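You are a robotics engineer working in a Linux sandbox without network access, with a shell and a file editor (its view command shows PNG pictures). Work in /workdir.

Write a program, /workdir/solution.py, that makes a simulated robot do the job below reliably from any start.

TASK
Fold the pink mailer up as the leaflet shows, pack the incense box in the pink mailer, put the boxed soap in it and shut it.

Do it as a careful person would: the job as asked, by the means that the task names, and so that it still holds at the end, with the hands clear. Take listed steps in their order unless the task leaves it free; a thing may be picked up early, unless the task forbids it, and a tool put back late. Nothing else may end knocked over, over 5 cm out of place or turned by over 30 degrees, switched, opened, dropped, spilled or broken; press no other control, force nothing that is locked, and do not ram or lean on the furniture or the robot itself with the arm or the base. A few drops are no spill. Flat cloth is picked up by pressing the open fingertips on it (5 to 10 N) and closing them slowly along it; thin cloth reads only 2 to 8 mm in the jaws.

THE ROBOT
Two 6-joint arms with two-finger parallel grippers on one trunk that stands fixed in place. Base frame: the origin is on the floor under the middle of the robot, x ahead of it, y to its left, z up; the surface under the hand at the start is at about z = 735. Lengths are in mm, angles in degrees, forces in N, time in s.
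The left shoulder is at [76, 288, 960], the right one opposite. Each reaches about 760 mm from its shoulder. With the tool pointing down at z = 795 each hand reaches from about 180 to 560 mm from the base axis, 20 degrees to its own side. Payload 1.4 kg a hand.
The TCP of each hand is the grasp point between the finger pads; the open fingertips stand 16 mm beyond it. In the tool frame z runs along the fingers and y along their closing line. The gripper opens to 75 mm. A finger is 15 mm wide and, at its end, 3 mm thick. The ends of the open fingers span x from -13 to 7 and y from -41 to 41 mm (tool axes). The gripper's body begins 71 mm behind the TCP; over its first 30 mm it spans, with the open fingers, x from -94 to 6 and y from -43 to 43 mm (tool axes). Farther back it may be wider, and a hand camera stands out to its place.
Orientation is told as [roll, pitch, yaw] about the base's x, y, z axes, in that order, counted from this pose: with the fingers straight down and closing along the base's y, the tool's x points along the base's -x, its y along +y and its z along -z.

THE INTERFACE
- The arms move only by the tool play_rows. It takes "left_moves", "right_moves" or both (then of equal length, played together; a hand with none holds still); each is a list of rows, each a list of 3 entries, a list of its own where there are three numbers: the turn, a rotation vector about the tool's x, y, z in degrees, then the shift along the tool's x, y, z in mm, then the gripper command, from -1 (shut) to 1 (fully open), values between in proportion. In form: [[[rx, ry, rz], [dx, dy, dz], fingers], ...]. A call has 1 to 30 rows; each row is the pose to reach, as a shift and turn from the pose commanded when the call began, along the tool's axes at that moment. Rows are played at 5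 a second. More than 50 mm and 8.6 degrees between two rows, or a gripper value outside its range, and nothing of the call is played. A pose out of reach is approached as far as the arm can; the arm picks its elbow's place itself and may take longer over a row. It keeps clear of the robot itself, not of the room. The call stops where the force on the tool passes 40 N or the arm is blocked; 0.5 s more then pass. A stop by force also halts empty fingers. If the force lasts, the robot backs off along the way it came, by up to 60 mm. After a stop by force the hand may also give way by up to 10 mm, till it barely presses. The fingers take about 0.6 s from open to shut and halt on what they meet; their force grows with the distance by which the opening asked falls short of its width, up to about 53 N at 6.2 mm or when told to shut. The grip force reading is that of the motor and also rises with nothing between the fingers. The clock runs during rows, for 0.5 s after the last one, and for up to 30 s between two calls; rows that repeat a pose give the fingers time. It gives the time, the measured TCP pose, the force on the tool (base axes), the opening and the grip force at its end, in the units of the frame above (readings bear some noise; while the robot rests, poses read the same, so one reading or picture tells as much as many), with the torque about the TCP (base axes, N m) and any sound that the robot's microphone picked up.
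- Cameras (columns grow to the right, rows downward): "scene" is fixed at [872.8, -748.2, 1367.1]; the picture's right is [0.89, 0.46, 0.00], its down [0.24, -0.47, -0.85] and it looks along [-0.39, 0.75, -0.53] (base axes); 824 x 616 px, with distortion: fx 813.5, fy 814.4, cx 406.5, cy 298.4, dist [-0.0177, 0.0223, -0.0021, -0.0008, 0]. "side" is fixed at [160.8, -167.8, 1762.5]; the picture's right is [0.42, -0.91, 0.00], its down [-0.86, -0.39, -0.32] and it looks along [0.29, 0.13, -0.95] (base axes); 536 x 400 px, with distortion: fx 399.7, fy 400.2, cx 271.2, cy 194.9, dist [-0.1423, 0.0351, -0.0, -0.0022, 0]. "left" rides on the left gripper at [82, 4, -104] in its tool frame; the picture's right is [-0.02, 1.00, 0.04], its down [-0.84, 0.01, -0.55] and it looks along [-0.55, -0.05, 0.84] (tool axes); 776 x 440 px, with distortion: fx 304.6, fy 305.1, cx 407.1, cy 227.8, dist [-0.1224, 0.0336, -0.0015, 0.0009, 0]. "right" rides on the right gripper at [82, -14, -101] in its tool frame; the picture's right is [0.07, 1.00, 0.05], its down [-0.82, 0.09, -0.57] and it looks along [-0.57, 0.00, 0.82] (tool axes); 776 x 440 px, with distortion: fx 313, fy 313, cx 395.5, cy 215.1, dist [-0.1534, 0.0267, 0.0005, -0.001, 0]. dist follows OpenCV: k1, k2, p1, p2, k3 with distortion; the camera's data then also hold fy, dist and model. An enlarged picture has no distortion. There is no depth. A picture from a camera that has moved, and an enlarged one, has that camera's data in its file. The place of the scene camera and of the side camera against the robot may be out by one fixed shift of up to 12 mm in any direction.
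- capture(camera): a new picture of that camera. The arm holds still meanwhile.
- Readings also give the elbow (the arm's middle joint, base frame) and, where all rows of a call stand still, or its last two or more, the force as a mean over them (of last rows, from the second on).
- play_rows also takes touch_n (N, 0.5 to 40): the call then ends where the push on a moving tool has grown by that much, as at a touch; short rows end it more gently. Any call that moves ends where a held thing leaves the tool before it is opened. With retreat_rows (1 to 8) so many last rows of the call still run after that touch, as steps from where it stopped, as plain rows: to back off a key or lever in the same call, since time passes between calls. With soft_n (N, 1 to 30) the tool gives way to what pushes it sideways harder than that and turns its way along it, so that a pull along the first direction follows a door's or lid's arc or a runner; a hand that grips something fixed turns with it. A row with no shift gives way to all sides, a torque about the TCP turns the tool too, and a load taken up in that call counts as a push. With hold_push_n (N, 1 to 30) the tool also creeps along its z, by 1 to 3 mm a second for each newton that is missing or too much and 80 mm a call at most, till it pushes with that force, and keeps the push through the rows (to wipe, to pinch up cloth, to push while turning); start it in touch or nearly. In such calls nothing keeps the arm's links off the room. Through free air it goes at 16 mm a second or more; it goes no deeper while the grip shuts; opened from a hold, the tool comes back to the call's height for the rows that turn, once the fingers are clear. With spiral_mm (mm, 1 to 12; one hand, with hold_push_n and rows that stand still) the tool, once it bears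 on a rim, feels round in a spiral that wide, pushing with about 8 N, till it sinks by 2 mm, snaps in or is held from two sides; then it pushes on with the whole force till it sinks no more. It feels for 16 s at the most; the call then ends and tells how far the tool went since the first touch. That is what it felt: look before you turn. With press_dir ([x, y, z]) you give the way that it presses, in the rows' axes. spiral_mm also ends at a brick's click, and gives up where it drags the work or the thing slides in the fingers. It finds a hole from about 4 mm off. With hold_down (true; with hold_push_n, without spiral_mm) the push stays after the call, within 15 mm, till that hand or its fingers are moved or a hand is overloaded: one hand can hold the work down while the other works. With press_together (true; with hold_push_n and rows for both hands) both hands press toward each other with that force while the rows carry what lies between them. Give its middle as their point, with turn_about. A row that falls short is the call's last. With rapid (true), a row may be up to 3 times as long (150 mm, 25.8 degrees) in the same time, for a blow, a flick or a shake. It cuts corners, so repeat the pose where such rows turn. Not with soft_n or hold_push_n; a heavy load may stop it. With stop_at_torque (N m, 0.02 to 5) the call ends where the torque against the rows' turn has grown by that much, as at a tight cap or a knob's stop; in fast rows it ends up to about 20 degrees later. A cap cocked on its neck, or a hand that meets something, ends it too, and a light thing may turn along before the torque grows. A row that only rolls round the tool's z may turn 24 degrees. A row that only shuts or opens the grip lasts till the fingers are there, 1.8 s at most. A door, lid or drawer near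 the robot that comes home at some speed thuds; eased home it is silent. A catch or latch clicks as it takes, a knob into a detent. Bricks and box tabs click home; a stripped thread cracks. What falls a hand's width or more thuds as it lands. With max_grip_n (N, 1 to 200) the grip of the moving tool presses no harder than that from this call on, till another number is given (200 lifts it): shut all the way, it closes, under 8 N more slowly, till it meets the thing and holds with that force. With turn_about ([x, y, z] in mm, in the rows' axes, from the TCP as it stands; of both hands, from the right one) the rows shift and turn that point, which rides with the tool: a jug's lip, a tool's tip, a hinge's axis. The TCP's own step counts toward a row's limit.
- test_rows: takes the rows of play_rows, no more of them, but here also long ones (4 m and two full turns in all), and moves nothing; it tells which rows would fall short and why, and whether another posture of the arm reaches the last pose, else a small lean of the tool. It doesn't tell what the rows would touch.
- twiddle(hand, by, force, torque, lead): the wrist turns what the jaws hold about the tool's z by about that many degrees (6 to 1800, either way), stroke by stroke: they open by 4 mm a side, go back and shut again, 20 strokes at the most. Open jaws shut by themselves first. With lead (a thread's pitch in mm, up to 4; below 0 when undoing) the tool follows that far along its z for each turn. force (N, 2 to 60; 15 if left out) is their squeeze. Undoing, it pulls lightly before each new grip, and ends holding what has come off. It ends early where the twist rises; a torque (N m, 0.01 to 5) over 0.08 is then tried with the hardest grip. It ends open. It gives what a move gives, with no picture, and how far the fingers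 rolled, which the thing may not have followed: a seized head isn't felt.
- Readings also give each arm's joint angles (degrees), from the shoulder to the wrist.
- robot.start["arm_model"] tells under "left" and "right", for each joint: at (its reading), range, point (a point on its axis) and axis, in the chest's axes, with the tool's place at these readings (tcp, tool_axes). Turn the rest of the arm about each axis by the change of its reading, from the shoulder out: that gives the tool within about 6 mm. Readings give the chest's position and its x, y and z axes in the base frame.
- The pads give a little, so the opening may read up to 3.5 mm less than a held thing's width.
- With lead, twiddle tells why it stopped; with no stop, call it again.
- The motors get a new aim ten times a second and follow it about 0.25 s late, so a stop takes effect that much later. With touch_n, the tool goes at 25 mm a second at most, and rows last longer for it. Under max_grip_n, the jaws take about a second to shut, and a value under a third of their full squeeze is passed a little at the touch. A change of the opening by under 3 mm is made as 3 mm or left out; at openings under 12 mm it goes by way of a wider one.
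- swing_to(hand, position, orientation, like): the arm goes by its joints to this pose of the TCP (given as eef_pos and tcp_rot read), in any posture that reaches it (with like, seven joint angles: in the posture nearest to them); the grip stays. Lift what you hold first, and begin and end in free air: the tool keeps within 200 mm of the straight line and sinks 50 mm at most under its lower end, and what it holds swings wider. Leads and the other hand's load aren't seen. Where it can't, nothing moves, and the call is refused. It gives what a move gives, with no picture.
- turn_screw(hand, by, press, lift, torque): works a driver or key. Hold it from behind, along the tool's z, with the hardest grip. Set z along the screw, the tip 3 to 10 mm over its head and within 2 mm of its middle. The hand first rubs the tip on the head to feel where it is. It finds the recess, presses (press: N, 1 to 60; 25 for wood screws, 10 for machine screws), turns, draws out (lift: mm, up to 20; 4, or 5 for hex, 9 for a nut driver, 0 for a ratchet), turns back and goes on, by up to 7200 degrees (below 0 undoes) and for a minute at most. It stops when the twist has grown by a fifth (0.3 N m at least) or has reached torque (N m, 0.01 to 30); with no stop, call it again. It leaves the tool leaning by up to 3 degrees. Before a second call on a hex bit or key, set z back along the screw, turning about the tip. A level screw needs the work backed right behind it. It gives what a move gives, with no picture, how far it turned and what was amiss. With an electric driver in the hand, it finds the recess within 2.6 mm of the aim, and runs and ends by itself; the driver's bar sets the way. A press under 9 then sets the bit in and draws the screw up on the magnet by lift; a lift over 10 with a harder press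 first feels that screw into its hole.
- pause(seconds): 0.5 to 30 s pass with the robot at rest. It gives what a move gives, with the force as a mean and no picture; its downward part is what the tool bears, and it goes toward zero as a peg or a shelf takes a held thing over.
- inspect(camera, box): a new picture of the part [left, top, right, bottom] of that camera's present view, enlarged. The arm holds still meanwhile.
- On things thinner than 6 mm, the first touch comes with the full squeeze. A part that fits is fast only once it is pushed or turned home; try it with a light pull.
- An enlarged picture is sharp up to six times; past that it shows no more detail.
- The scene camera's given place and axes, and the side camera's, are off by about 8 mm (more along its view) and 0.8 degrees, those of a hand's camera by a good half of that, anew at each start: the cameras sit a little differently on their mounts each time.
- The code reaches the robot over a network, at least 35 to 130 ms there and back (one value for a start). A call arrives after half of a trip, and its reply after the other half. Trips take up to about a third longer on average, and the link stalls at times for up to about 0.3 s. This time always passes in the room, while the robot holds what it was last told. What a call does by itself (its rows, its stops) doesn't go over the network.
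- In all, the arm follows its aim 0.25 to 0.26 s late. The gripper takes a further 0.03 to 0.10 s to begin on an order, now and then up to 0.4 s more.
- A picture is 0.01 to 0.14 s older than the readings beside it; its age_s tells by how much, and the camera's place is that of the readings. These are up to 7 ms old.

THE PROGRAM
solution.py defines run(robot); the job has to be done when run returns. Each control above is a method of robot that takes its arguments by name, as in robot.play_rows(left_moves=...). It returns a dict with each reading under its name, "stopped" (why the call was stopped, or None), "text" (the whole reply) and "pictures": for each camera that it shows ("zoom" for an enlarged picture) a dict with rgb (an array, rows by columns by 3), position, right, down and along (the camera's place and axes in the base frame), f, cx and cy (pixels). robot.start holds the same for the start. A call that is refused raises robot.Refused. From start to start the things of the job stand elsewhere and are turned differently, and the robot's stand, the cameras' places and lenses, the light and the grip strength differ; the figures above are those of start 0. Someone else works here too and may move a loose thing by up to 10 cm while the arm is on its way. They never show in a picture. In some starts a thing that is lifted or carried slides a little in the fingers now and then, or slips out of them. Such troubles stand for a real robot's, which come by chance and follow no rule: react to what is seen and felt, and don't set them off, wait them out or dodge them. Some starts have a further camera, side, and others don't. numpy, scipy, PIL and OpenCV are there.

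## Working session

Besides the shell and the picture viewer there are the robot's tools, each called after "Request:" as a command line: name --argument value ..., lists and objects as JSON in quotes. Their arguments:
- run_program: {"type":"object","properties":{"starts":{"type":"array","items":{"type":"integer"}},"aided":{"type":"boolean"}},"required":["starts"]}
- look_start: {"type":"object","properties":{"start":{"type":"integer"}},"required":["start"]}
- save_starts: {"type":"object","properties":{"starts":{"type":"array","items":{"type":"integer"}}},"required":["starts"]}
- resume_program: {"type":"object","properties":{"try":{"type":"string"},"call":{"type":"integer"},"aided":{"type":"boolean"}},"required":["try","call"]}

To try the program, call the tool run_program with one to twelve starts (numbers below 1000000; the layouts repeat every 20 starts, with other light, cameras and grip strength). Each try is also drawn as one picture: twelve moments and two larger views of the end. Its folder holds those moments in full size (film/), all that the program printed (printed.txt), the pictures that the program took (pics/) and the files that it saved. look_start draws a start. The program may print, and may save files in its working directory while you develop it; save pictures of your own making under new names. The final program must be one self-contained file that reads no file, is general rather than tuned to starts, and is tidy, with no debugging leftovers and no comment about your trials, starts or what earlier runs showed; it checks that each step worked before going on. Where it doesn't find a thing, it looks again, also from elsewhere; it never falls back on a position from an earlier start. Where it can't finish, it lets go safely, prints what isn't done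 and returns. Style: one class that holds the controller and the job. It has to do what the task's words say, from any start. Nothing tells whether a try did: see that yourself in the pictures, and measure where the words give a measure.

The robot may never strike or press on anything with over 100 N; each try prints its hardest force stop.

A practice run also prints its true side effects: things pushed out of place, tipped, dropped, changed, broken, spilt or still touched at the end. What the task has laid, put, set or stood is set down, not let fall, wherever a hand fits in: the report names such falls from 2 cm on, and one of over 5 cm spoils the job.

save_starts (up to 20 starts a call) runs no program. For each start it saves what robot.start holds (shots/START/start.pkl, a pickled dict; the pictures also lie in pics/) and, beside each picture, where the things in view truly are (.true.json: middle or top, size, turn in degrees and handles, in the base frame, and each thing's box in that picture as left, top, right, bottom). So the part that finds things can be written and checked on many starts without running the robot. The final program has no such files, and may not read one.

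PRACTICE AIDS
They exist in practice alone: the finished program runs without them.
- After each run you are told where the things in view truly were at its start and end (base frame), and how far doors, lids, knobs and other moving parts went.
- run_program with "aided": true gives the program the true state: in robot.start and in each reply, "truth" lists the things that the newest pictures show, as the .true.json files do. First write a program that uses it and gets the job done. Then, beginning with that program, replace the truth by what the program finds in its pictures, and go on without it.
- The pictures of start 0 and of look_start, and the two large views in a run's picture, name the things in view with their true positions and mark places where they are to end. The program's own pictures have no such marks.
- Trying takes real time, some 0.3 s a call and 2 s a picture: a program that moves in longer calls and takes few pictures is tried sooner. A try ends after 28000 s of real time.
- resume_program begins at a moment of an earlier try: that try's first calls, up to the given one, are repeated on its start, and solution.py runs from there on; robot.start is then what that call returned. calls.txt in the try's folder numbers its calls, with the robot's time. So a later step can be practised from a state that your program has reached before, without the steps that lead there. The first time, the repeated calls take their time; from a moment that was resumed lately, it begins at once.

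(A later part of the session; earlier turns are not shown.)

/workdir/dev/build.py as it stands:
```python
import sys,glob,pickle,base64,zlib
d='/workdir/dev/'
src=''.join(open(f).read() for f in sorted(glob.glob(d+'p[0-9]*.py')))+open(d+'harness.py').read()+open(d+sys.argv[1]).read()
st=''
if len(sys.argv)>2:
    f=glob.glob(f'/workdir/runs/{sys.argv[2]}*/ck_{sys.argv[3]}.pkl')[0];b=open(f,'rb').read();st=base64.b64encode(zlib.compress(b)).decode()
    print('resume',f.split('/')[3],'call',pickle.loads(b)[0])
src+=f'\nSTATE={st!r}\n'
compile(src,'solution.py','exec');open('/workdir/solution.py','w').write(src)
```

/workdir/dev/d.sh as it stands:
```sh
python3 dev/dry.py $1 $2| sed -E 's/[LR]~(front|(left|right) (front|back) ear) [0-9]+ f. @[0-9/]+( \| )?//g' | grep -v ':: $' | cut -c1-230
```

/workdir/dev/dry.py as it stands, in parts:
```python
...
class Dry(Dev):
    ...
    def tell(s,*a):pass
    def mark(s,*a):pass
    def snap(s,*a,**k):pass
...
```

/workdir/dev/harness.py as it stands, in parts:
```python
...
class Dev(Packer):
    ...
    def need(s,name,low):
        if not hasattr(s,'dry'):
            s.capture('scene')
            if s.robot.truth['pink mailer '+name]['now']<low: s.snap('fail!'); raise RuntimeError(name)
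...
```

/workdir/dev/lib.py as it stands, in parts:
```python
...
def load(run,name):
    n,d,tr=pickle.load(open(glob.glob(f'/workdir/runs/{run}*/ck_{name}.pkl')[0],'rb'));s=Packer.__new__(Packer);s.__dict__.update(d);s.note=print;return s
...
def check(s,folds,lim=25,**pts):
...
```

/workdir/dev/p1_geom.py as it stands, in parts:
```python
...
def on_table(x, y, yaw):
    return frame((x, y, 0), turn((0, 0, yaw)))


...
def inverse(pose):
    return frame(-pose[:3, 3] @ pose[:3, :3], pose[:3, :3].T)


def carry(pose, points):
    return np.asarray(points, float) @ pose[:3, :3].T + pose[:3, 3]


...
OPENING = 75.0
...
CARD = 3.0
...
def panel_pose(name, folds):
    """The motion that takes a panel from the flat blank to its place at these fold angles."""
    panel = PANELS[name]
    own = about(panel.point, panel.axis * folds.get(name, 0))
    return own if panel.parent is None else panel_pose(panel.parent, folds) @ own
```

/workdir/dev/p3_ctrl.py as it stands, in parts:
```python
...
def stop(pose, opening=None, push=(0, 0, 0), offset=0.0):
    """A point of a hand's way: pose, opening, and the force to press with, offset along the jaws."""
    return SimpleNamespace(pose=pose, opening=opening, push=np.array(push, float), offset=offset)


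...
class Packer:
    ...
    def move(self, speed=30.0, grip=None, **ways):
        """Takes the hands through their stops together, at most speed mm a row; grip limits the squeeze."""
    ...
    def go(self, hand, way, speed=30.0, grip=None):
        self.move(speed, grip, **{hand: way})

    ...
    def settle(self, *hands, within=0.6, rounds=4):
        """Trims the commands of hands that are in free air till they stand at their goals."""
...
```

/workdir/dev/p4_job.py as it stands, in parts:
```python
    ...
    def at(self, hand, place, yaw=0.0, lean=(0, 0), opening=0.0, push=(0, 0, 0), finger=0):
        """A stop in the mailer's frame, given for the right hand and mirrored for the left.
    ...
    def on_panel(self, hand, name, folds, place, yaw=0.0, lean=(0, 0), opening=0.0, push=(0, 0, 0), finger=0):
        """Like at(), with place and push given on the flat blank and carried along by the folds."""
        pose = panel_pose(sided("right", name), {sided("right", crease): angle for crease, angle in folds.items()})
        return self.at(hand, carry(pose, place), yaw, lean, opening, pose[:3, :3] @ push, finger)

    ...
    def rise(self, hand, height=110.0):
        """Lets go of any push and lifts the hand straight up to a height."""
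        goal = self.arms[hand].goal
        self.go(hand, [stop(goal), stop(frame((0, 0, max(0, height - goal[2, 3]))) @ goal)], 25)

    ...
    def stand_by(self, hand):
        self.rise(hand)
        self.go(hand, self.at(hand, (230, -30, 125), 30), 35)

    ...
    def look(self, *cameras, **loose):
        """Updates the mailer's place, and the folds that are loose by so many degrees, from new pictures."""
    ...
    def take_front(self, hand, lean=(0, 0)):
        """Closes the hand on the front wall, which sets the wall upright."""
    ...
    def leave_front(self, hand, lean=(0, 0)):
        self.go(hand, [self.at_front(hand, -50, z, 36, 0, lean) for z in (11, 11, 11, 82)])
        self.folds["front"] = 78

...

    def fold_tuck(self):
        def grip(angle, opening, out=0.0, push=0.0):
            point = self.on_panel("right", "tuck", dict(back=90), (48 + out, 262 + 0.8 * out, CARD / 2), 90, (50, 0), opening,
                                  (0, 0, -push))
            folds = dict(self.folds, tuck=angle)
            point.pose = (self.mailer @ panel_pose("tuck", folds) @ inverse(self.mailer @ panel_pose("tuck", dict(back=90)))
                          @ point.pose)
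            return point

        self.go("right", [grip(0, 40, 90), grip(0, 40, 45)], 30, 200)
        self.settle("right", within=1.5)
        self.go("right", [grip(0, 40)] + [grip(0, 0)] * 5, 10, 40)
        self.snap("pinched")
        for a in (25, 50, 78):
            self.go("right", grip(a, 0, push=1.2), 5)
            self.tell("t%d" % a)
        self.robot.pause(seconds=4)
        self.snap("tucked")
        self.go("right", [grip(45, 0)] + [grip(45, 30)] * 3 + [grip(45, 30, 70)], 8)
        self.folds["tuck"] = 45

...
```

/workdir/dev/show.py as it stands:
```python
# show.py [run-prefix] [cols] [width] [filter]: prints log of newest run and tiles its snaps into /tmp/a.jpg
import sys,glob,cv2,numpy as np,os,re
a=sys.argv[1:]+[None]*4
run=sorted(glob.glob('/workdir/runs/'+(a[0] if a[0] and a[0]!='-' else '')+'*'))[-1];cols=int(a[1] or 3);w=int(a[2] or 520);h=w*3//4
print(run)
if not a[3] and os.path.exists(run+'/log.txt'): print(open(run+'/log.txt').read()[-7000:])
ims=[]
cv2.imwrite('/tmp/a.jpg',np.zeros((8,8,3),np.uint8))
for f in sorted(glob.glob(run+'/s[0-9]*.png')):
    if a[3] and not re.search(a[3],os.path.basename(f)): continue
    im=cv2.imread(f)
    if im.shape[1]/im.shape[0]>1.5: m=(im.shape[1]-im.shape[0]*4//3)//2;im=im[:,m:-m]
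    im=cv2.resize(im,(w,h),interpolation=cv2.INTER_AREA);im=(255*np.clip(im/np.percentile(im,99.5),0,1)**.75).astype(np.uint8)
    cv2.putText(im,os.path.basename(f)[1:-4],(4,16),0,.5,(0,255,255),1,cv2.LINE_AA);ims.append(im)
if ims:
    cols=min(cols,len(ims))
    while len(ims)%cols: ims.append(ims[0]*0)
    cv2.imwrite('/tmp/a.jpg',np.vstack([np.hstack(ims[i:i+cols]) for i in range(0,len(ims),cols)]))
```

View /tmp/a.jpg

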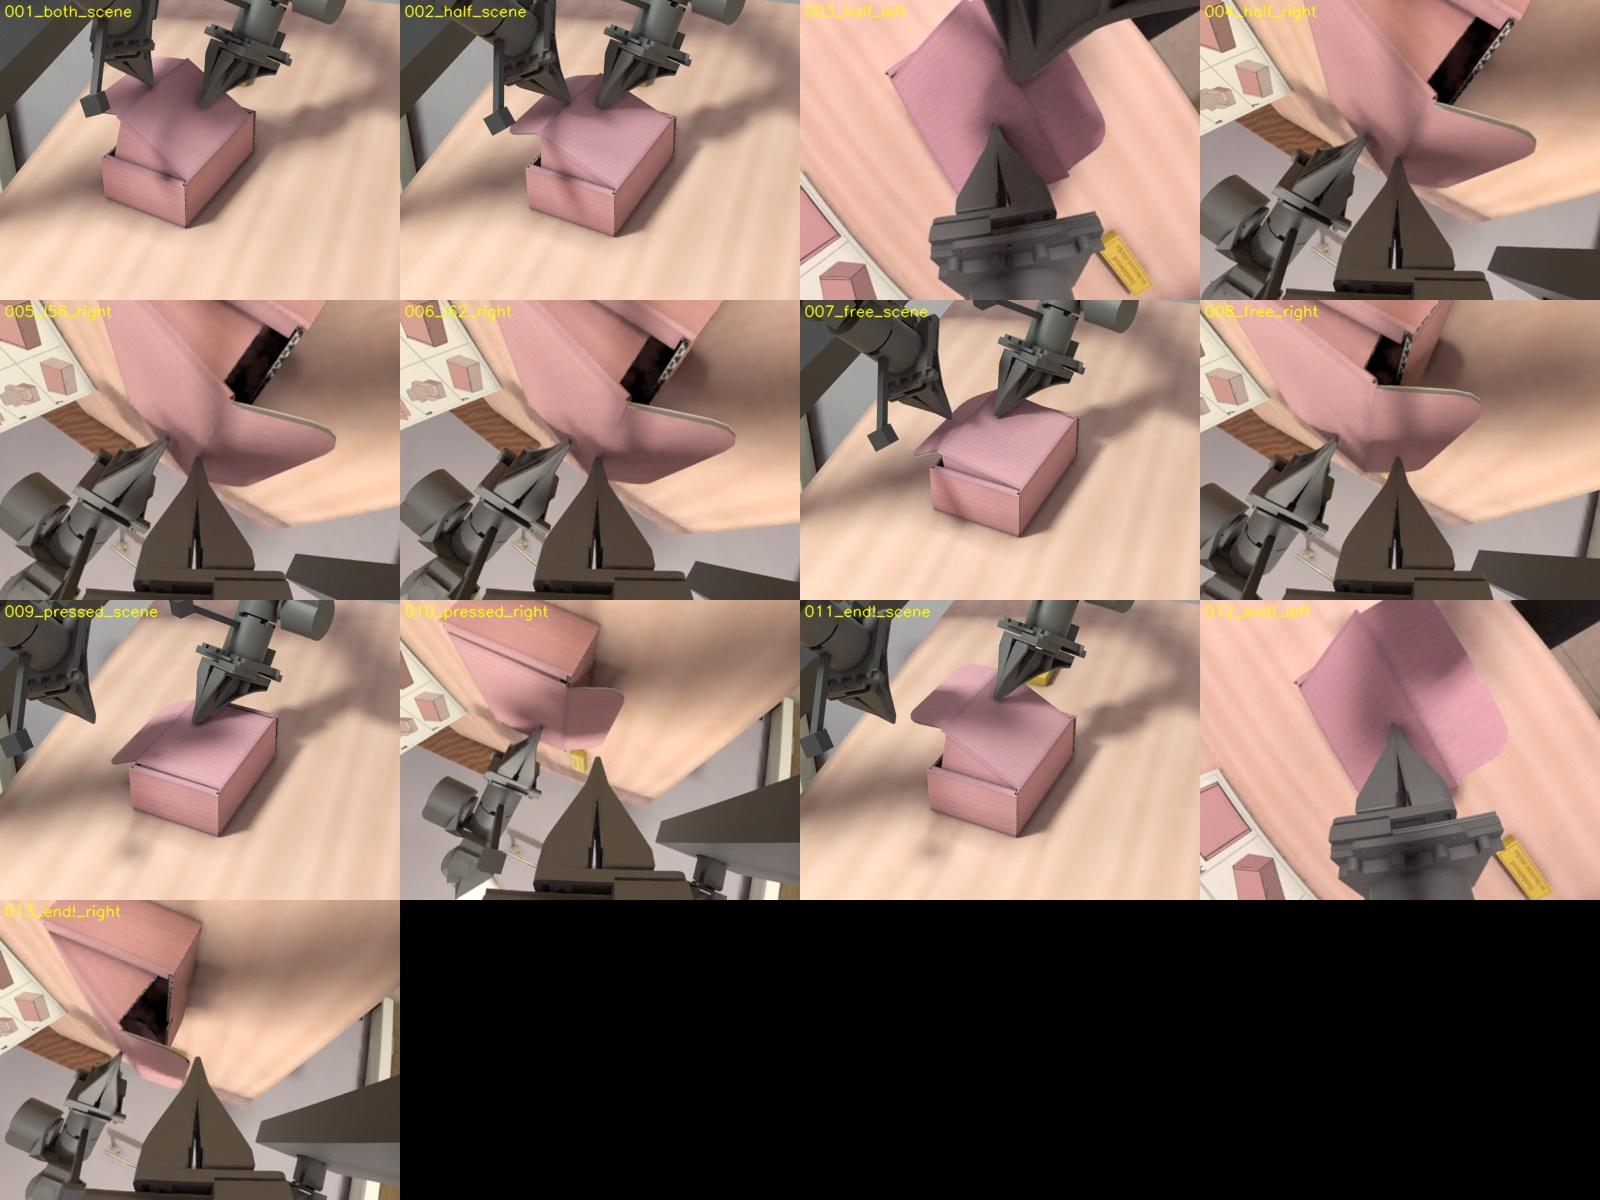

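```bash
cd /workdir
python3 - <<'EOF'
s=open('/workdir/dev/p4_job.py').read()
s=s[:s.index("    def fold_tuck(")]+'''    def at_tuck(self, lid, tuck, opening=0.0, out=0.0, push=(0, 0, 0)):
        """A stop of the right hand astride the tuck flap."""
        point = self.on_panel("right", "tuck", dict(back=90), (48 + out, 262 + 0.8 * out, CARD / 2), 90, (50, 0), opening)
        upright, folded = (self.mailer @ panel_pose("tuck", dict(back=90, lid=k * lid, tuck=k * tuck)) for k in (0, 1))
        return stop(folded @ inverse(upright) @ point.pose, opening, self.mailer[:3, :3] @ push)

    def fold_tuck(self):
        lid = self.folds["lid"]
        self.go("right", [self.at_tuck(lid, 0, 40, 90), self.at_tuck(lid, 0, 40, 45)], 30, 200)
        self.settle("right", within=1.5)
        self.go("right", [self.at_tuck(lid, 0, 40)] + [self.at_tuck(lid, 0)] * 5, 10, 40)
        self.tell("pinched")
        self.go("right", [self.at_tuck(4, a, push=(0, 1.2, -0.5)) for a in (25, 50, 80)], 5)
        self.robot.pause(seconds=4)
        self.tell("tucked")
        self.go("right", self.at_tuck(10, 55), 8)

    def behind(self, push=0.0, gap=0.0):
        return self.at("left", (-5, 67 + gap, 45), 0, (0, 10), 70, (0, -push, 0))

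    def lower_lid(self):
        for way in [(20, 64, 3), (32, 52, 2), (42, 42, 1.5)]:
            self.go("right", self.at_tuck(*way[:2], push=(0, 0, -way[2])), 5)
            self.tell(str(way))
        self.robot.pause(seconds=3)
        self.go("right", [self.at_tuck(26, 42)] + [self.at_tuck(26, 42, 30)] * 3 + [self.at_tuck(26, 42, 30, 70)], 8)
        self.folds.update(lid=24, tuck=42)

    def on_tuck(self, lid, tuck, push=0.0, drag=0.0, gap=1.0):
        return self.on_panel("right", "tuck", dict(back=90, lid=lid, tuck=tuck), (8, 272, -gap), 90, (25, -22), 58,
                             (0, drag, push), 1)
'''
open('/workdir/dev/p4_job.py','w').write(s)
EOF
cat > dev/e.py <<'EOF'
def experiment(s):
    s.go('left',s.at('left',(150,-70,120),0,(20,0),55),35,200); s.look('left',lid=5)
    s.take_front('left',(36,0)); s.fold_tuck(); s.leave_front('left',(36,0)); s.folds['front']=90; s.stand_by('left'); s.mark('tuck')
    s.go('left',[s.at('left',(190,125,90),0,(0,10),70),s.behind(gap=50),s.behind(gap=12)],30,200); s.settle('left',within=1); s.go('left',s.behind(),4); s.tell('behind')
    s.lower_lid(); s.snap('lowered',('scene','right')); s.mark('low')
    s.go('right',[s.at('right',(100,-70,225),90,(40,-35),58),s.on_tuck(24,42,gap=25)],25,200); s.settle('right',within=1.5); s.snap('over',('right',))
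    for w in [(24,42),(35,47,.7),(42,60,2.3,-.8),(46,80,4.2,-.9),(50,97,4.3),(52,108,4.3,1)]:
        p=s.on_tuck(*w); s.move(5,right=p,left=s.behind(max(0,p.push@s.mailer[:3,1]-1))); s.tell('l%d t%d'%w[:2])
    s.snap('half',('scene','right')); s.mark('half')
    f=4.3
    for k in range(4):
        t=s.robot.truth['pink mailer tuck flap']['now'] if not hasattr(s,'dry') else 108
        if t>=107: break
        f+=(109-t)*0.13; p=s.on_tuck(52,108,f,1); s.move(5,right=[p]*2,left=s.behind(p.push@s.mailer[:3,1]-1)); s.tell('f%.1f'%f)
    for l in (58,64,70):
        p=s.on_tuck(l,108,f,1.2); s.move(3,right=p,left=s.behind(p.push@s.mailer[:3,1]-1)); s.snap('l%d'%l,('right',))
    s.mark('in')
    def press(z,f): return s.at('right',(8,2,z),90,(25,-22),75,(0,0,-f),-1)
    s.move(3,right=[press(84,3)]*3,left=s.behind()); s.snap('free',('scene',))
    for z,f in ((75,4),(67,5),(65,10),(65,18)):
        s.go('right',press(z,f),3); s.tell('z%d'%z)
    s.robot.pause(seconds=4); s.snap('pressed')
    s.rise('right',150); s.tell('up'); s.robot.pause(seconds=10); s.snap('end!',('scene','right'))
EOF
python3 dev/build.py e.py 053 left; sh dev/d.sh | tail -31
```

```text
resume 053_start14 call 519
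fold_tuck:990<experiment:1090 :: R~tuck 1 f- @1/6
fold_tuck:992<experiment:1090 :: R~tuck 1 f- @0/3
leave_front:807<experiment:1090 :: L~left top 8 f+ @2/4 | 
experiment:1091 :: ik left -74 [ 28.  76.  18.  85. 106.  94.] @1/3 | L~tuck 0 cam @1/3 | L~lid 0 cam @1/3
experiment:1091 :: ik left -18 [30. 78. 18. 74. 83. 30.] @0/1 | L~tuck 1 cam @0/1 | L~lid 0 f+ @0/1 | L~back 1 f+ @0/1
lower_lid:1002<experiment:1092 :: L~lid 0 f- @0/1 | shelf 37  @0/1 | ik right -3 [ 36.  23. 157. -85.  76. -85.] @0/1
lower_lid:1002<experiment:1092 :: shelf 33  @0/1 | L~lid 0 f- @0/1 | ik right -6 [ 39.  22. 161. -85.  79. -84.] @0/1
lower_lid:1002<experiment:1092 :: shelf 27  @0/1 | L~lid 0 f- @0/1 | ik right -8 [ 41.  22. 163. -85.  81. -84.] @0/1
lower_lid:1005<experiment:1092 :: shelf 32  @0/5 | L~lid 0 f- @0/5 | ik right -5 [ 40.  22. 162. -85.  80. -82.] @0/5
experiment:1093 :: L~lid 0 f+ @1/2 | L~back 1 f+ @1/2 | arms 2 fore/f- @1/2 | L~tuck 1 cam @1/2
experiment:1095 :: arms 1 fore/f- @0/1 | ik left -16 [30. 78. 18. 75. 83. 31.] @0/1 | L~tuck 1 cam @0/1 | L~back 1 f+ @0/1
experiment:1095 :: arms 1 cam/f+ @0/1 | ik left -16 [30. 78. 18. 75. 83. 31.] @0/1 | L~tuck 0 cam @0/1 | L~back 1 f+ @0/1
experiment:1095 :: arms 3 cam/f+ @0/1 | ik left -16 [30. 78. 18. 75. 83. 31.] @0/1 | L~tuck 1 cam @0/1 | L~back 1 f+ @0/1 | L~lid 3 f+ @0/1
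experiment:1095 :: arms 1 cam/f- @0/1 | ik left -16 [30. 78. 18. 75. 83. 31.] @0/1 | L~lid 3 f+ @0/1 | L~back 1 f+ @0/1
experiment:1095 :: arms 1 cam/f- @0/1 | ik left -16 [30. 78. 18. 75. 83. 31.] @0/1 | L~lid 4 f+ @0/1 | L~back 1 f+ @0/1
experiment:1095 :: arms 1 cam/f- @0/1 | ik left -16 [30. 78. 18. 75. 83. 31.] @0/1 | L~lid 4 f+ @0/1 | L~back 1 f+ @0/1
experiment:1103 :: arms 1 cam/f- @0/1 | ik left -16 [30. 78. 18. 75. 83. 31.] @0/1 | L~lid 5 f+ @0/1 | L~back 1 f+ @0/1
experiment:1103 :: arms 1 cam/f- @0/1 | ik left -16 [30. 78. 18. 75. 83. 31.] @0/1 | L~lid 5 f+ @0/1 | L~back 1 f+ @0/1 | R~lid 7 f- @0/1
experiment:1103 :: arms 0 cam/f- @0/1 | ik left -16 [30. 78. 18. 75. 83. 31.] @0/1 | L~lid 6 f+ @0/1 | L~back 1 f+ @0/1 | R~lid 3 f- @0/1
experiment:1106 :: arms 0 cam/f- @2/3 | ik left -16 [30. 78. 18. 75. 83. 31.] @0/3 | L~lid 1 f+ @1/3 | L~back 1 f+ @0/3 | R~lid 1 f- @0/3 | L~tuck 1 cam @0/3 | R~tuck 1 f- @0/3 | 
experiment:1108 :: arms 0 cam/f- @0/1 | L~lid 1 f+ @0/1 | L~back 1 f- @0/1 | R~tuck 1 f- @0/1 | 
experiment:1108 :: arms 0 cam/f- @0/1 | L~lid 1 f+ @0/1 | L~back 1 f- @0/1 | R~tuck 1 f- @0/1 | 
experiment:1108 :: arms 0 cam/body @0/1 | L~lid 1 f+ @0/1 | L~back 1 f- @0/1 | R~tuck 4 f- @0/1 | 
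experiment:1108 :: arms 0 cam/body @0/1 | L~lid 1 f+ @0/1 | L~back 1 f- @0/1 | R~tuck 5 f- @0/1 | 
rise:716<experiment:1110 :: arms 0 cam/body @0/2 | L~lid 1 f+ @0/2 | L~back 1 f- @0/2 | R~tuck 0 f- @1/2 | 
dry: rows 231 calls 37
```

```bash
cd /workdir; cat > /tmp/t.py <<'EOF'
exec(open('/workdir/dev/lib.py').read())
s=load('053','left')
F=dict(s.folds,back=90,front=90)
for x in (400,425,450):
  s.mailer=on_table(x,0,-90); print(x)
  for yaw,lean in [(0,(65,0)),(0,(50,3)),(-15,(60,0)),(-40,(50,12)),(-90,(45,25))]:
    print(' ',yaw,lean,check(s,dict(F,lid=52,tuck=108),8,left=s.at('left',(-20,67,30),yaw,lean),right=s.on_tuck(52,108)).split('| R q')[0])
  for y in (0,-100,100):
   for yw in (-90,-70,-110):
    s.mailer=on_table(x,y,yw)
    print(' ',y,yw,check(s,dict(F,lid=42,tuck=42),0,right=s.at_tuck(42,42)))
EOF
python3 /tmp/t.py
```

```text
400
  0 (65, 0) L q[18 62 84 -3 30 37] | back 2 f+ | lid 2 f- | left back ear 2 body | left wing 1 cam | left outer 1 body | left top 4 cam | left inner 5 body 
  0 (50, 3) L q[21 62 70 26 42 27] | back 2 f+ | lid 1 cam | tuck 5 cam | left wing 1 cam 
  -15 (60, 0) L q[19 63 76 13 33 38] | back 1 body | lid 1 cam | left back ear 2 body | left wing 1 cam | left outer 3 body | left top 8 body | left inner 4 body 
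  -40 (50, 12) L q[19 80 37 61 39 46] | back 3 body | lid 3 body 
  -90 (45, 25) L q[ 19  68  64  51  39 116] | table 5 f- | back 1 f+ | lid 1 f+ | left back ear 1 f+ | left wing 1 body | left outer 2 f+ | left top 2 body | left inner 1 f+ 
  0 -90 R q[ 43  19 166 -85  82 -84] MISS 9 | SHELF 31
  0 -70 R q[ 21  26 160 -85  40 -93] MISS 5 | SHELF 45
  0 -110 R q[ 64  26 158 -85 124 -76] MISS 5 | SHELF 14
  -100 -90 R q[  5  19 173 -85  34 -97] MISS 13 | SHELF 35
  -100 -70 R q[  -4   28  164  -85   16 -102] MISS 1 | SHELF 44
  -100 -110 R q[ 54  16 173 -85 120 -75] MISS 12 | SHELF 25
  100 -90 R q[ 58  32 149 -85  98 -82] MISS 4 | SHELF 11
  100 -70 R q[ 41  33 148 -85  59 -87] MISS 4 | SHELF 39
  100 -110 R q[ 71  39 137 -82 130 -79] | SHELF 0
425
  0 (65, 0) L q[17 67 74  4 29 36] | back 2 f+ | lid 2 f- | left back ear 2 body | left wing 1 cam | left outer 1 body | left top 4 cam | left inner 5 body 
  0 (50, 3) L q[20 69 57 34 41 26] | back 2 f+ | lid 1 cam | tuck 5 cam | left wing 1 cam 
  -15 (60, 0) L q[18 69 65 21 33 36] | back 1 body | lid 1 cam | left back ear 2 body | left wing 1 cam | left outer 3 body | left top 8 body | left inner 4 body 
  -40 (50, 12) L q[18 90 18 68 39 48] MISS 3 | back 2 body | lid 1 body 
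  -90 (45, 25) L q[ 18  75  50  59  39 115] | table 5 f- | back 1 f+ | lid 1 f+ | left back ear 1 f+ | left wing 2 body | left outer 2 f+ | left top 2 body | left inner 1 f+ 
  0 -90 R q[ 39  23 162 -85  78 -85] MISS 8 | SHELF 30
  0 -70 R q[ 19  30 155 -85  38 -92] MISS 4
  0 -110 R q[ 59  28 155 -85 119 -78] MISS 5 | SHELF 16
  -100 -90 R q[ 17  15 173 -85  60 -91] MISS 10 | SHELF 37
  -100 -70 R q[ -3  31 158 -85  16 -99]
  -100 -110 R q[ 40  14 173 -85  97 -80] MISS 10 | SHELF 34
  100 -90 R q[ 54  34 145 -85  94 -82] MISS 3 | SHELF 11
  100 -70 R q[ 38  36 144 -85  57 -87] MISS 2
  100 -110 R q[ 67  40 134 -81 126 -80] | SHELF 0
450
  0 (65, 0) L q[16 72 62 12 29 34] | back 2 f+ | lid 2 f- | left back ear 2 body | left wing 1 cam | left outer 1 body | left top 4 cam | left inner 5 body 
  0 (50, 3) L q[19 77 39 44 41 24] | back 2 f- | lid 1 cam | tuck 5 cam | left wing 1 cam 
  -15 (60, 0) L q[17 76 50 30 32 35] | back 1 body | lid 1 cam | left back ear 2 body | left wing 1 cam | left outer 3 body | left top 8 body | left inner 4 body 
  -40 (50, 12) L q[17 90 18 61 39 53] MISS 8 | back 1 body | lid 1 body | left back ear 8 body | left wing 3 body | left top 6 body | left inner 6 body 
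  -90 (45, 25) L q[ 17  90  18  77  39 113] | table 5 f- | back 1 f+ | lid 1 f+ | left back ear 1 f+ | left wing 1 body | left outer 2 f+ | left top 2 body | left inner 1 f+ 
  0 -90 R q[ 35  26 158 -85  74 -85] MISS 7 | SHELF 34
  0 -70 R q[ 18  33 150 -85  37 -91] MISS 2
  0 -110 R q[ 54  30 152 -85 114 -79] MISS 4 | SHELF 14
  -100 -90 R q[ 11  21 166 -85  49 -92] MISS 7 | SHELF 42
  -100 -70 R q[ -3  33 153 -84  17 -97]
  -100 -110 R q[ 37  18 168 -85  97 -81] MISS 9 | SHELF 33
  100 -90 R q[ 50  37 142 -85  90 -83] MISS 2 | SHELF 26
  100 -70 R q[ 35  39 139 -85  54 -86]
  100 -110 R q[ 64  41 132 -80 123 -80] | SHELF 0
```

```bash
cd /workdir; python3 - <<'EOF'
s=open('/workdir/dev/p4_job.py').read()
s=s.replace('(-5, 67 + gap, 45), 0, (0, 10), 70,','(-5, 67 + gap, 38), 0, (65, 5), 0,')
s=s.replace('[(20, 64, 3), (32, 52, 2), (42, 42, 1.5)]','[(18, 56, 4), (25, 46, 3), (32, 38, 2.5)]').replace('at_tuck(26, 42','at_tuck(18, 42').replace('lid=24, tuck=42','lid=17, tuck=42')
open('/workdir/dev/p4_job.py','w').write(s)
s=open('/workdir/dev/e.py').read().split('\n')
s[3:5]=["    s.go('left',s.at('left',(190,-70,130),0,(20,0),55),35,200); s.lower_lid(); s.look('left',lid=10,tuck=10); s.snap('lowered',('scene','left','right')); s.mark('low')",
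"    s.go('left',[s.at('left',(190,60,110),0,(35,0)),s.at('left',(130,95,50),0,(65,5)),s.behind(gap=25),s.behind(gap=12)],30,200); s.settle('left',within=1); s.go('left',s.behind(),4); s.tell('behind')"]
s='\n'.join(s).replace('(24,42,gap','(17,42,gap').replace('[(24,42),(35,47,.7)','[(17,42),(26,44,.7),(35,48,1.2)')
open('/workdir/dev/e.py','w').write(s)
EOF
python3 dev/build.py e.py 053 left; sh dev/d.sh | sed -E 's/L~(back|lid) [0-9] f. @[0-9/]+( \| )?//g' | grep -v ':: $'
```

```text
resume 053_start14 call 519
fold_tuck:990<experiment:1090 :: R~tuck 1 f- @1/6
fold_tuck:992<experiment:1090 :: R~tuck 1 f- @0/3
leave_front:807<experiment:1090 :: L~left top 8 f+ @2/4 | 
experiment:1103 :: R~lid 7 f- @0/1
experiment:1103 :: R~lid 3 f- @0/1
experiment:1106 :: R~lid 1 f- @0/3 | R~tuck 1 f- @0/3 | 
experiment:1108 :: R~tuck 6 f- @0/1 | 
rise:716<experiment:1110 :: R~tuck 0 f- @1/2
dry: rows 233 calls 39
```

Request:
resume_program --try "053_start14" --call 519 --aided true

```text
start 14: the program ran to its end; ended at 900 s after 68 calls; force stops 0; side effects: none; picture: runs/055_start14/film.png
truly, at the start (base frame, mm): pink mailer middle [419.0, -46.0, 745.0], turned -113.0 degrees; incense box middle [421.0, 310.0, 753.0], turned -90.0 degrees; pink mailer inside top [422.0, -47.0, 747.0], turned -113.0 degrees; boxed soap middle [439.0, -341.0, 754.0], turned -99.0 degrees; pink mailer left front ear middle [383.0, 96.0, 745.0], turned to -0.0 degrees (shut 90.0, open 0.0); pink mailer front wall middle [336.0, -10.0, 745.0], turned to 0.0 degrees (shut 90.0, open 0.0); pink mailer left outer wall middle [468.0, 69.0, 745.0], turned to -0.0 degrees (shut 90.0, open 0.0); pink mailer left wall top middle [482.0, 101.0, 745.0], turned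 to 0.0 degrees (shut 90.0, open 0.0); pink mailer left inner wall middle [496.0, 133.0, 745.0], turned to 0.0 degrees (shut 90.0, open 0.0); pink mailer right front ear middle [291.0, -117.0, 745.0], turned to -0.0 degrees (shut 90.0, open 0.0); pink mailer left back ear middle [547.0, 26.0, 745.0], turned to 0.0 degrees (shut 90.0, open 0.0); pink mailer back wall middle [502.0, -82.0, 745.0], turned to -0.0 degrees (shut 90.0, open 0.0); pink mailer right outer wall middle [369.0, -160.0, 745.0], turned to -0.0 degrees (shut 90.0, open 0.0); pressing board middle [466.0, 69.0, 638.0], turned -89.0 degrees; pink mailer right wall top middle [355.0, -192.0, 745.0], turned to 0.0 degrees (shut 90.0, open 0.0); pink mailer right back ear middle [454.0, -188.0, 745.0], turned to 0.0 degrees (shut 90.0, open 0.0)
truly, at the end (base frame, mm): pink mailer middle [351.0, -136.0, 804.0], turned -16.0 degrees; incense box middle [431.0, 297.0, 753.0], turned -92.0 degrees; pink mailer inside top [351.0, -135.0, 800.0], turned -16.0 degrees; boxed soap middle [439.0, -341.0, 754.0], turned -99.0 degrees; pink mailer right lid wing middle [464.0, -46.0, 775.0], turned to 84.1 degrees (shut 90.0, open 0.0); pink mailer tuck flap middle [403.0, 46.0, 784.0], turned to 56.0 degrees (shut 90.0, open 0.0); pink mailer front wall middle [360.0, -106.0, 863.0], turned to 90.1 degrees (shut 90.0, open 0.0); pink mailer lid middle [384.0, -21.0, 752.0], turned to 7.1 degrees (shut 90.0, open 0.0); pink mailer right wall top middle [455.0, -100.0, 804.0], turned to 85.2 degrees (shut 90.0, open 0.0); pink mailer right inner wall middle [443.0, -128.0, 804.0], turned to 94.1 degrees (shut 90.0, open 0.0); pink mailer right outer wall middle [450.0, -131.0, 804.0], turned to 89.6 degrees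 (shut 90.0, open 0.0); pink mailer left front ear middle [273.0, -82.0, 837.0], turned to 89.5 degrees (shut 90.0, open 0.0); pink mailer left wall top middle [282.0, -50.0, 804.0], turned to 83.3 degrees (shut 90.0, open 0.0); pink mailer left lid wing middle [302.0, 0.0, 775.0], turned to 83.7 degrees (shut 90.0, open 0.0); pink mailer left inner wall middle [277.0, -81.0, 804.0], turned to 96.0 degrees (shut 90.0, open 0.0); pink mailer left outer wall middle [270.0, -80.0, 804.0], turned to 89.6 degrees (shut 90.0, open 0.0)
truly, parts that move: pink mailer left front ear turns from 90 (shut) to 0 (open) degrees: -0 at the start, -0 to 89.5 on the way, 89.5 at the end; pink mailer front wall turns from 90 (shut) to 0 (open) degrees: 0 at the start, 0 to 91.2 on the way, 90.1 at the end; pink mailer left outer wall turns from 90 (shut) to 0 (open) degrees: -0 at the start, -0 to 89.6 on the way, 89.6 at the end; pink mailer left wall top turns from 90 (shut) to 0 (open) degrees: 0 at the start, 0 to 83.3 on the way, 83.3 at the end; pink mailer left inner wall turns from 90 (shut) to 0 (open) degrees: 0 at the start, 0 to 96 on the way, 96 at the end; pink mailer right front ear turns from 90 (shut) to 0 (open) degrees: -0 at the start, -0 to -0 on the way, -0 at the end; pink mailer left back ear turns from 90 (shut) to 0 (open) degrees: 0 at the start, 0 to 89.5 on the way, 89.5 at the end; pink mailer back wall turns from 90 (shut) to 0 (open) degrees: -0 at the start, -0 to 91.2 on the way, 90.1 at the end
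```

```bash
cd /workdir; python3 dev/show.py - 5 320
```

```text
/workdir/runs/055_start14
look 225 {'x': 424.1, 'y': 3.0, 'yaw': -91.8, 'lid': 5.0}
pinched [437, 7, 745] y-91 t0 F:90 B:89 lid:6 Lfe:90? Lbe:90 Lo:90 Lt:83 Li:96 Lw:86 Rfe:90? Rbe:90? Ro:90 Rt:85 Ri:94 Rw:84 | L -30.3,-57.5,8.1 e -0.3,-0.5,-0.9 F -0,-1,0 w2.5 g21 | R 231.1,-31.1,125.3 e -0.9,0.8,0.3 F -0,-0,1 w0.0 g41
pinched | R 46.2,48.0,202.3 e -1.8,1.2,-1.6 F 1,1,1 w2.1 g37
  ! 533 play_rows {'the left forearm leant on something, up to 9 N': ''}
  ! 534 pause {'the left forearm leant on something, up to 8 N': ''}
tucked [442, -1, 752] y-96 t5 F:91 B:86 lid:-6 tuck:88 | L -27.6,-50.6,9.5 e 2.4,6.4,0.5 F 1,3,6 w2.9 g23 | R 58.3,42.3,191.7 e 10.3,16.4,10.0 F 2,1,3 w2.3 g38
  ! 535 play_rows {'the left forearm leant on something, up to 8 N': ''}
  ! 536 play_rows {'the left forearm leant on something, up to 4 N': ''}
== mark tuck call 538 t 830.0
(18, 56, 4) [430, 6, 745] y-92 t0 F:90 B:91 lid:10 tuck:63 | L -190.0,-69.4,129.9 e -0.0,0.6,-0.1 F 1,1,0 w55.0 g0 | R 47.7,2.3,180.9 e -0.3,3.0,0.2 F 0,1,4 w2.1 g37
(25, 46, 3) [428, 6, 745] y-93 t0 lid:15 tuck:57 | R 47.1,-8.8,180.0 e -0.9,4.6,3.3 F -0,2,0 w2.1 g36
(32, 38, 2.5) [426, 7, 745] y-93 t0 lid:18 tuck:53 | R 46.3,-17.8,178.1 e -1.7,7.7,7.6 F -0,1,4 w2.1 g37
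look 89 {'x': 423.2, 'y': 1.8, 'yaw': -84.1, 'lid': 22.3, 'tuck': 23.1}
lowered [424, 7, 745] y-92 t0 lid:6 tuck:50 | R 108.2,-57.9,217.3 e -1.3,3.3,3.0 F 0,0,-1 w30.2 g0
== mark low call 548 t 843.6
behind | L 5.9,65.3,37.1 e 0.9,-1.7,-0.9 F 1,2,-1 w0.0 g41
over | R 8.6,36.3,224.7 e 0.6,0.5,-1.3 F 0,-0,0 w58.2 g0
l17 t42 lid:9 tuck:52 | R 7.1,26.0,207.5 e -0.9,2.5,2.1 F -0,1,-0 w58.2 g0
l26 t44 lid:16 tuck:60 | R 5.0,7.7,196.1 e -3.0,4.3,3.2 F -2,1,2 w58.2 g0
l35 t48 lid:24 tuck:67 | R 3.2,-8.7,181.2 e -4.8,5.9,5.0 F -2,1,2 w58.2 g0
l42 t60 lid:30 tuck:80 | L 5.2,63.4,35.9 e 0.2,-3.6,-2.1 F -0,0,-0 w0.0 g42 | R 3.8,-16.5,165.3 e -4.2,9.4,9.5 F -1,0,3 w58.2 g0
l46 t80 [428, 6, 745] y-89 t0 lid:35 tuck:103 Rw:87 | L 6.2,59.9,37.1 e 1.2,-7.1,-0.9 F 1,2,-1 w0.0 g41 | R 5.6,-16.3,143.0 e -2.4,10.4,6.6 F 0,-4,4 w58.2 g0
l50 t97 [423, 4, 745] y-86 t0 lid:19 tuck:58 Rw:85 | L 6.2,56.0,35.9 e 1.2,-11.0,-2.1 F 0,0,0 w0.0 g42 | R 8.7,-4.6,127.5 e 0.7,18.7,6.5 F -0,-1,-1 w58.0 g0
l52 t108 tuck:60 | R 10.6,-1.0,119.0 e 2.6,18.0,5.2 F 0,-1,1 w58.0 g0
half
== mark half call 565 t 865.9
f10.7 [391, -4, 755] y-76 t10 lid:10 tuck:74 | L 10.8,29.1,39.7 e 5.8,-37.9,1.7 F 1,1,-0 w0.0 g42 | R 16.5,29.8,135.3 e 8.5,48.8,21.5 F 0,-1,1 w58.0 g0
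f15.2 [358, -5, 775] y-84 t31 tuck:69 | L 13.4,5.0,36.2 e 8.4,-62.0,-1.8 F 0,0,-0 w0.0 g42 | R 19.4,50.3,147.6 e 11.4,69.3,33.8 F 1,-3,0 w58.0 g1
f20.5 [335, -35, 796] y-68 t48 tuck:56 | L 14.7,-18.8,37.6 e 9.7,-85.8,-0.4 F -0,2,-0 w0.0 g42 | R 28.0,71.9,160.8 e 20.0,90.9,47.0 F 1,-1,-0 w58.0 g0
f27.4 [370, -89, 816] y-38 t56 tuck:52 | L 17.6,-41.0,49.3 e 12.6,-108.0,11.3 F 0,0,1 w0.0 g41 | R 38.0,104.2,192.4 e 30.0,123.2,78.6 F 0,0,-0 w58.0 g0
l58 [366, -111, 794] y-29 t49 | L 16.9,-43.4,50.4 e 11.9,-110.4,12.4 F -0,-2,3 w0.0 g42 | R 36.3,110.0,201.5 e 28.3,132.4,98.8 F -1,3,0 w58.0 g0
l64 [365, -116, 787] y-27 t46 | L 16.8,-47.3,52.5 e 11.8,-114.3,14.5 F -0,-2,2 w0.0 g41 | R 33.0,116.4,213.3 e 25.0,141.0,122.2 F -0,-0,-2 w58.0 g0
l70 | R 29.2,121.7,224.3 e 21.2,147.4,144.8 F 1,-1,0 w58.0 g0
== mark in call 575 t 875.5
free [354, -131, 804] y-24 t86 lid:12 tuck:56 | L 4.9,61.9,36.3 e -0.1,-5.1,-1.7 F -0,-1,-1 w0.0 g41 | R 16.6,-45.6,53.6 e 8.6,-12.8,-16.3 F 0,0,1 w74.8 g0
z75 [352, -138, 804] y-22 t90 | R 20.5,-50.6,42.6 e 12.5,-17.8,-18.4 F -1,-0,1 w74.8 g0
z67 [351, -138, 804] y-22 t90 | R 23.0,-50.1,38.6 e 15.0,-17.3,-14.3 F -0,-0,4 w74.8 g0
z65 [348, -138, 806] y-20 t92 B:90 lid:4 Lw:84 | R 38.3,-70.8,13.2 e 30.3,-38.0,-37.7 F -0,1,5 w74.8 g0
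z65 [347, -139, 805] y-20 t91 lid:1 | R 40.2,-77.4,9.9 e 32.2,-44.6,-41.1 F -1,6,10 w74.3 g0
pressed
up [351, -136, 804] y-16 t90 lid:7 | R 10.3,-32.2,148.8 e 2.3,0.6,-1.2 F -2,1,1 w74.8 g0
end! F:90 B:90? lid:7 tuck:56 Lfe:90 Lbe:90? Lo:90 Lt:83 Li:96 Lw:84 Rfe:90? Rbe:90? Ro:90 Rt:85 Ri:94 Rw:84
real time 168 calls 587
```

View /tmp/a.jpg

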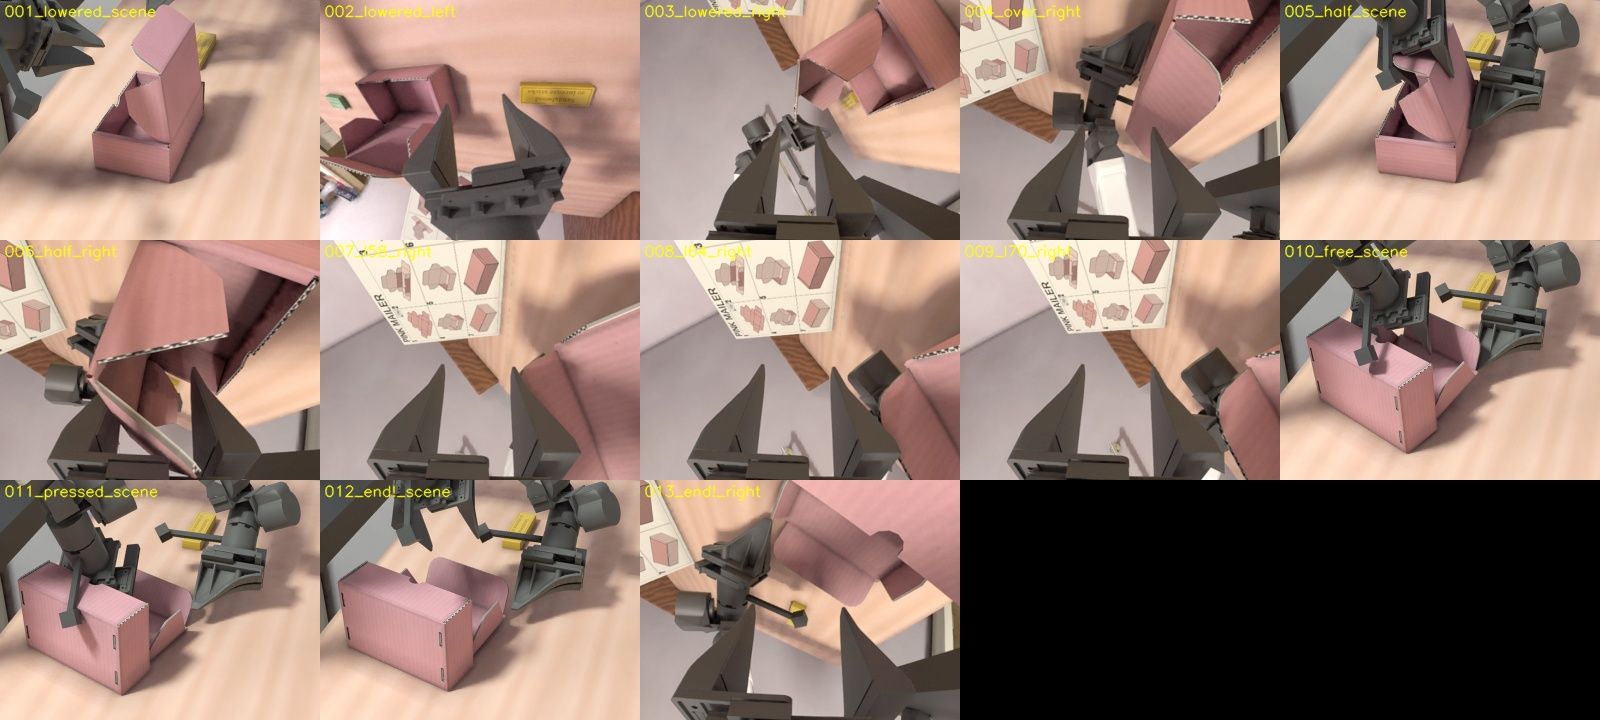

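```bash
cd /workdir
python3 - <<'EOF'
s=open('/workdir/dev/p4_job.py').read()
s=s[:s.index("    def fold_tuck(")]+'''    def behind(self, push=0.0, gap=0.0):
        return self.at("left", (-20, 67 + gap, 38), 0, (65, 5), 0, (0, -push, 0))

    def fold_tuck(self):
        lid = self.folds["lid"]
        self.go("right", [self.at_tuck(lid, 0, 40, 90), self.at_tuck(lid, 0, 40, 45)], 30, 200)
        self.settle("right", within=1.5)
        self.go("right", [self.at_tuck(lid, 0, 40)] + [self.at_tuck(lid, 0)] * 5, 10, 40)
        self.tell("pinched")
        for a in (25, 50, 86):
            self.move(5, right=self.at_tuck(0, a, push=(0, 1.2, -2)), left=self.behind(0.5))
            self.tell("t%d" % a)
        self.robot.pause(seconds=4)
        self.move(8, right=[self.at_tuck(lid, 48)] + [self.at_tuck(lid, 48, 30)] * 3 + [self.at_tuck(lid, 48, 30, 70)],
                  left=self.behind())
        self.folds["tuck"] = 47

    def on_tuck(self, lid, tuck, push=0.0, drag=0.0, gap=1.0):
        return self.on_panel("right", "tuck", dict(back=90, lid=lid, tuck=tuck), (15, 270, -gap), 90, (25, -22), OPENING,
                             (0, drag, push), 1)

    def across_crease(self, lid, tuck, push=0.0, gap=0.0):
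        """A stop with one finger on the tuck flap and the other on the lid."""
        folds = dict(back=90, lid=lid, tuck=tuck)
        front, rear = carry(panel_pose("tuck", folds), (15, 270, -1)), carry(panel_pose("lid", folds), (15, 184, -1 - gap))
        _, run, climb = rear - front
        return self.at("right", front, 90, (25, -np.degrees(np.arctan2(climb, run))), np.hypot(run, climb), (0, push, -2), 1)
'''
open('/workdir/dev/p4_job.py','w').write(s)
EOF
cat > dev/e.py <<'EOF'
def experiment(s):
    s.go('left',s.at('left',(150,-70,120),0,(20,0),55),35,200); s.look('left',lid=5)
    s.go('left',[s.at('left',(190,60,110),0,(35,0)),s.at('left',(130,95,50),0,(65,5)),s.behind(gap=25),s.behind(gap=12)],30,200); s.settle('left',within=1); s.go('left',s.behind(),4); s.tell('behind')
    s.fold_tuck(); s.snap('tuck',('scene','right')); s.mark('tuck')
    s.go('right',[s.at('right',(100,-60,235),90,(40,-35),75),s.on_tuck(6,47,gap=25)],25,200); s.settle('right',within=1.5); s.snap('over',('right',))
    for w in [(6,47),(15,55,1.5),(24,63,2.5,-.3),(36,68,3,-.5),(52,72,3.2,-.5)]:
        p=s.on_tuck(*w); s.move(5,right=p,left=s.behind(max(0,p.push@s.mailer[:3,1]-1.5))); s.tell('l%d t%d'%w[:2])
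    s.mark('down')
    for w in [(52,75,2.8,6),(52,75,2.5),(52,95,2),(52,112,2),(52,112,2)]:
        s.move(3,right=[s.across_crease(*w)]*2,left=s.behind(1)); s.tell(str(w))
    s.snap('half',('scene','right')); s.mark('half'); g=112
    for k in range(2):
        t=s.robot.truth['pink mailer tuck flap']['now'] if not hasattr(s,'dry') else 112
        if t>=108: break
        s.need('tuck flap',80); g+=max(7,112-t); s.go('right',[s.across_crease(52,g,2)]*3); s.tell('g%d'%g)
    s.need('tuck flap',103)
    for l in (60,70):
        s.go('right',s.across_crease(l,g,2),3); s.snap('l%d'%l,('right',))
    s.mark('in')
    def press(l,f): return s.on_panel('right','lid',dict(back=90,lid=l),(15,184,-1),90,(25,-18),75,(0,0,f),-1)
    s.move(3,right=[press(71,3)]*3,left=s.behind()); s.snap('free',('scene',))
    for l,f in ((80,4),(88,5),(90,10),(90,18)):
        s.go('right',press(l,f),3); s.tell('l%d'%l)
    s.robot.pause(seconds=4); s.snap('pressed')
    s.rise('right',150); s.tell('up'); s.robot.pause(seconds=10); s.snap('end!',('scene','right'))
EOF
python3 dev/build.py e.py 053 left; sh dev/d.sh | sed -E 's/L~(back|lid) [0-9] f. @[0-9/]+( \| )?//g' | grep -v ':: $'
```

```text
resume 053_start14 call 519
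experiment:1092 :: L~left wing 3 cam @3/4
experiment:1092 :: L~left wing 2 cam @0/1 | 
fold_tuck:993<experiment:1093 :: R~tuck 1 f- @1/6
fold_tuck:996<experiment:1093 :: R~tuck 0 f- @0/1
fold_tuck:996<experiment:1093 :: R~tuck 1 f- @0/1
fold_tuck:996<experiment:1093 :: R~tuck 8 f+ @0/1
fold_tuck:999<experiment:1093 :: R~tuck 9 f- @3/5
experiment:1094 :: L~left wing 2 cam @1/2
experiment:1096 :: L~left wing 2 cam @0/1 | 
experiment:1096 :: L~left wing 2 cam @0/1 | 
experiment:1096 :: L~left wing 2 cam @0/1 | 
experiment:1096 :: L~left wing 3 cam @0/1 | 
experiment:1096 :: L~left wing 5 cam @0/1 | 
experiment:1099 :: R~tuck 0 f- @0/2 | R~lid 0 f- @0/2 | L~left wing 2 cam @0/2
experiment:1099 :: R~tuck 1 f- @0/2
experiment:1099 :: R~tuck 0 f- @0/2
experiment:1099 :: R~tuck 0 body @0/2
experiment:1099 :: R~tuck 0 body @0/2
experiment:1107 :: R~tuck 0 body @0/1
experiment:1107 :: R~tuck 1 f- @0/1 | 
experiment:1110 :: L~left wing 3 cam @0/3 | R~tuck 0 f- @0/3 | R~lid 1 f- @0/3
experiment:1112 :: R~tuck 0 f+ @0/1
experiment:1112 :: R~tuck 1 f+ @0/1
experiment:1112 :: R~tuck 2 f+ @0/1
experiment:1112 :: R~tuck 2 f+ @0/1
rise:716<experiment:1114 :: R~tuck 9 f- @1/2
dry: rows 186 calls 28
```

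```bash
cd /workdir; sed -i 's/(-20, 67 + gap, 38)/(3, 67 + gap, 38)/; s/(15, 270,/(0, 270,/g; s/(15, 184,/(0, 184,/' dev/p4_job.py; sed -i 's/(15,184/(0,184/' dev/e.py
python3 dev/build.py e.py 053 left; sh dev/d.sh | sed -E 's/(L~(back|lid)|R~(tuck|lid)) [0-9] (f.|body) @[0-9/]+( \| )?//g' | grep -v ':: $'
```

```text
resume 053_start14 call 519
dry: rows 184 calls 28
```

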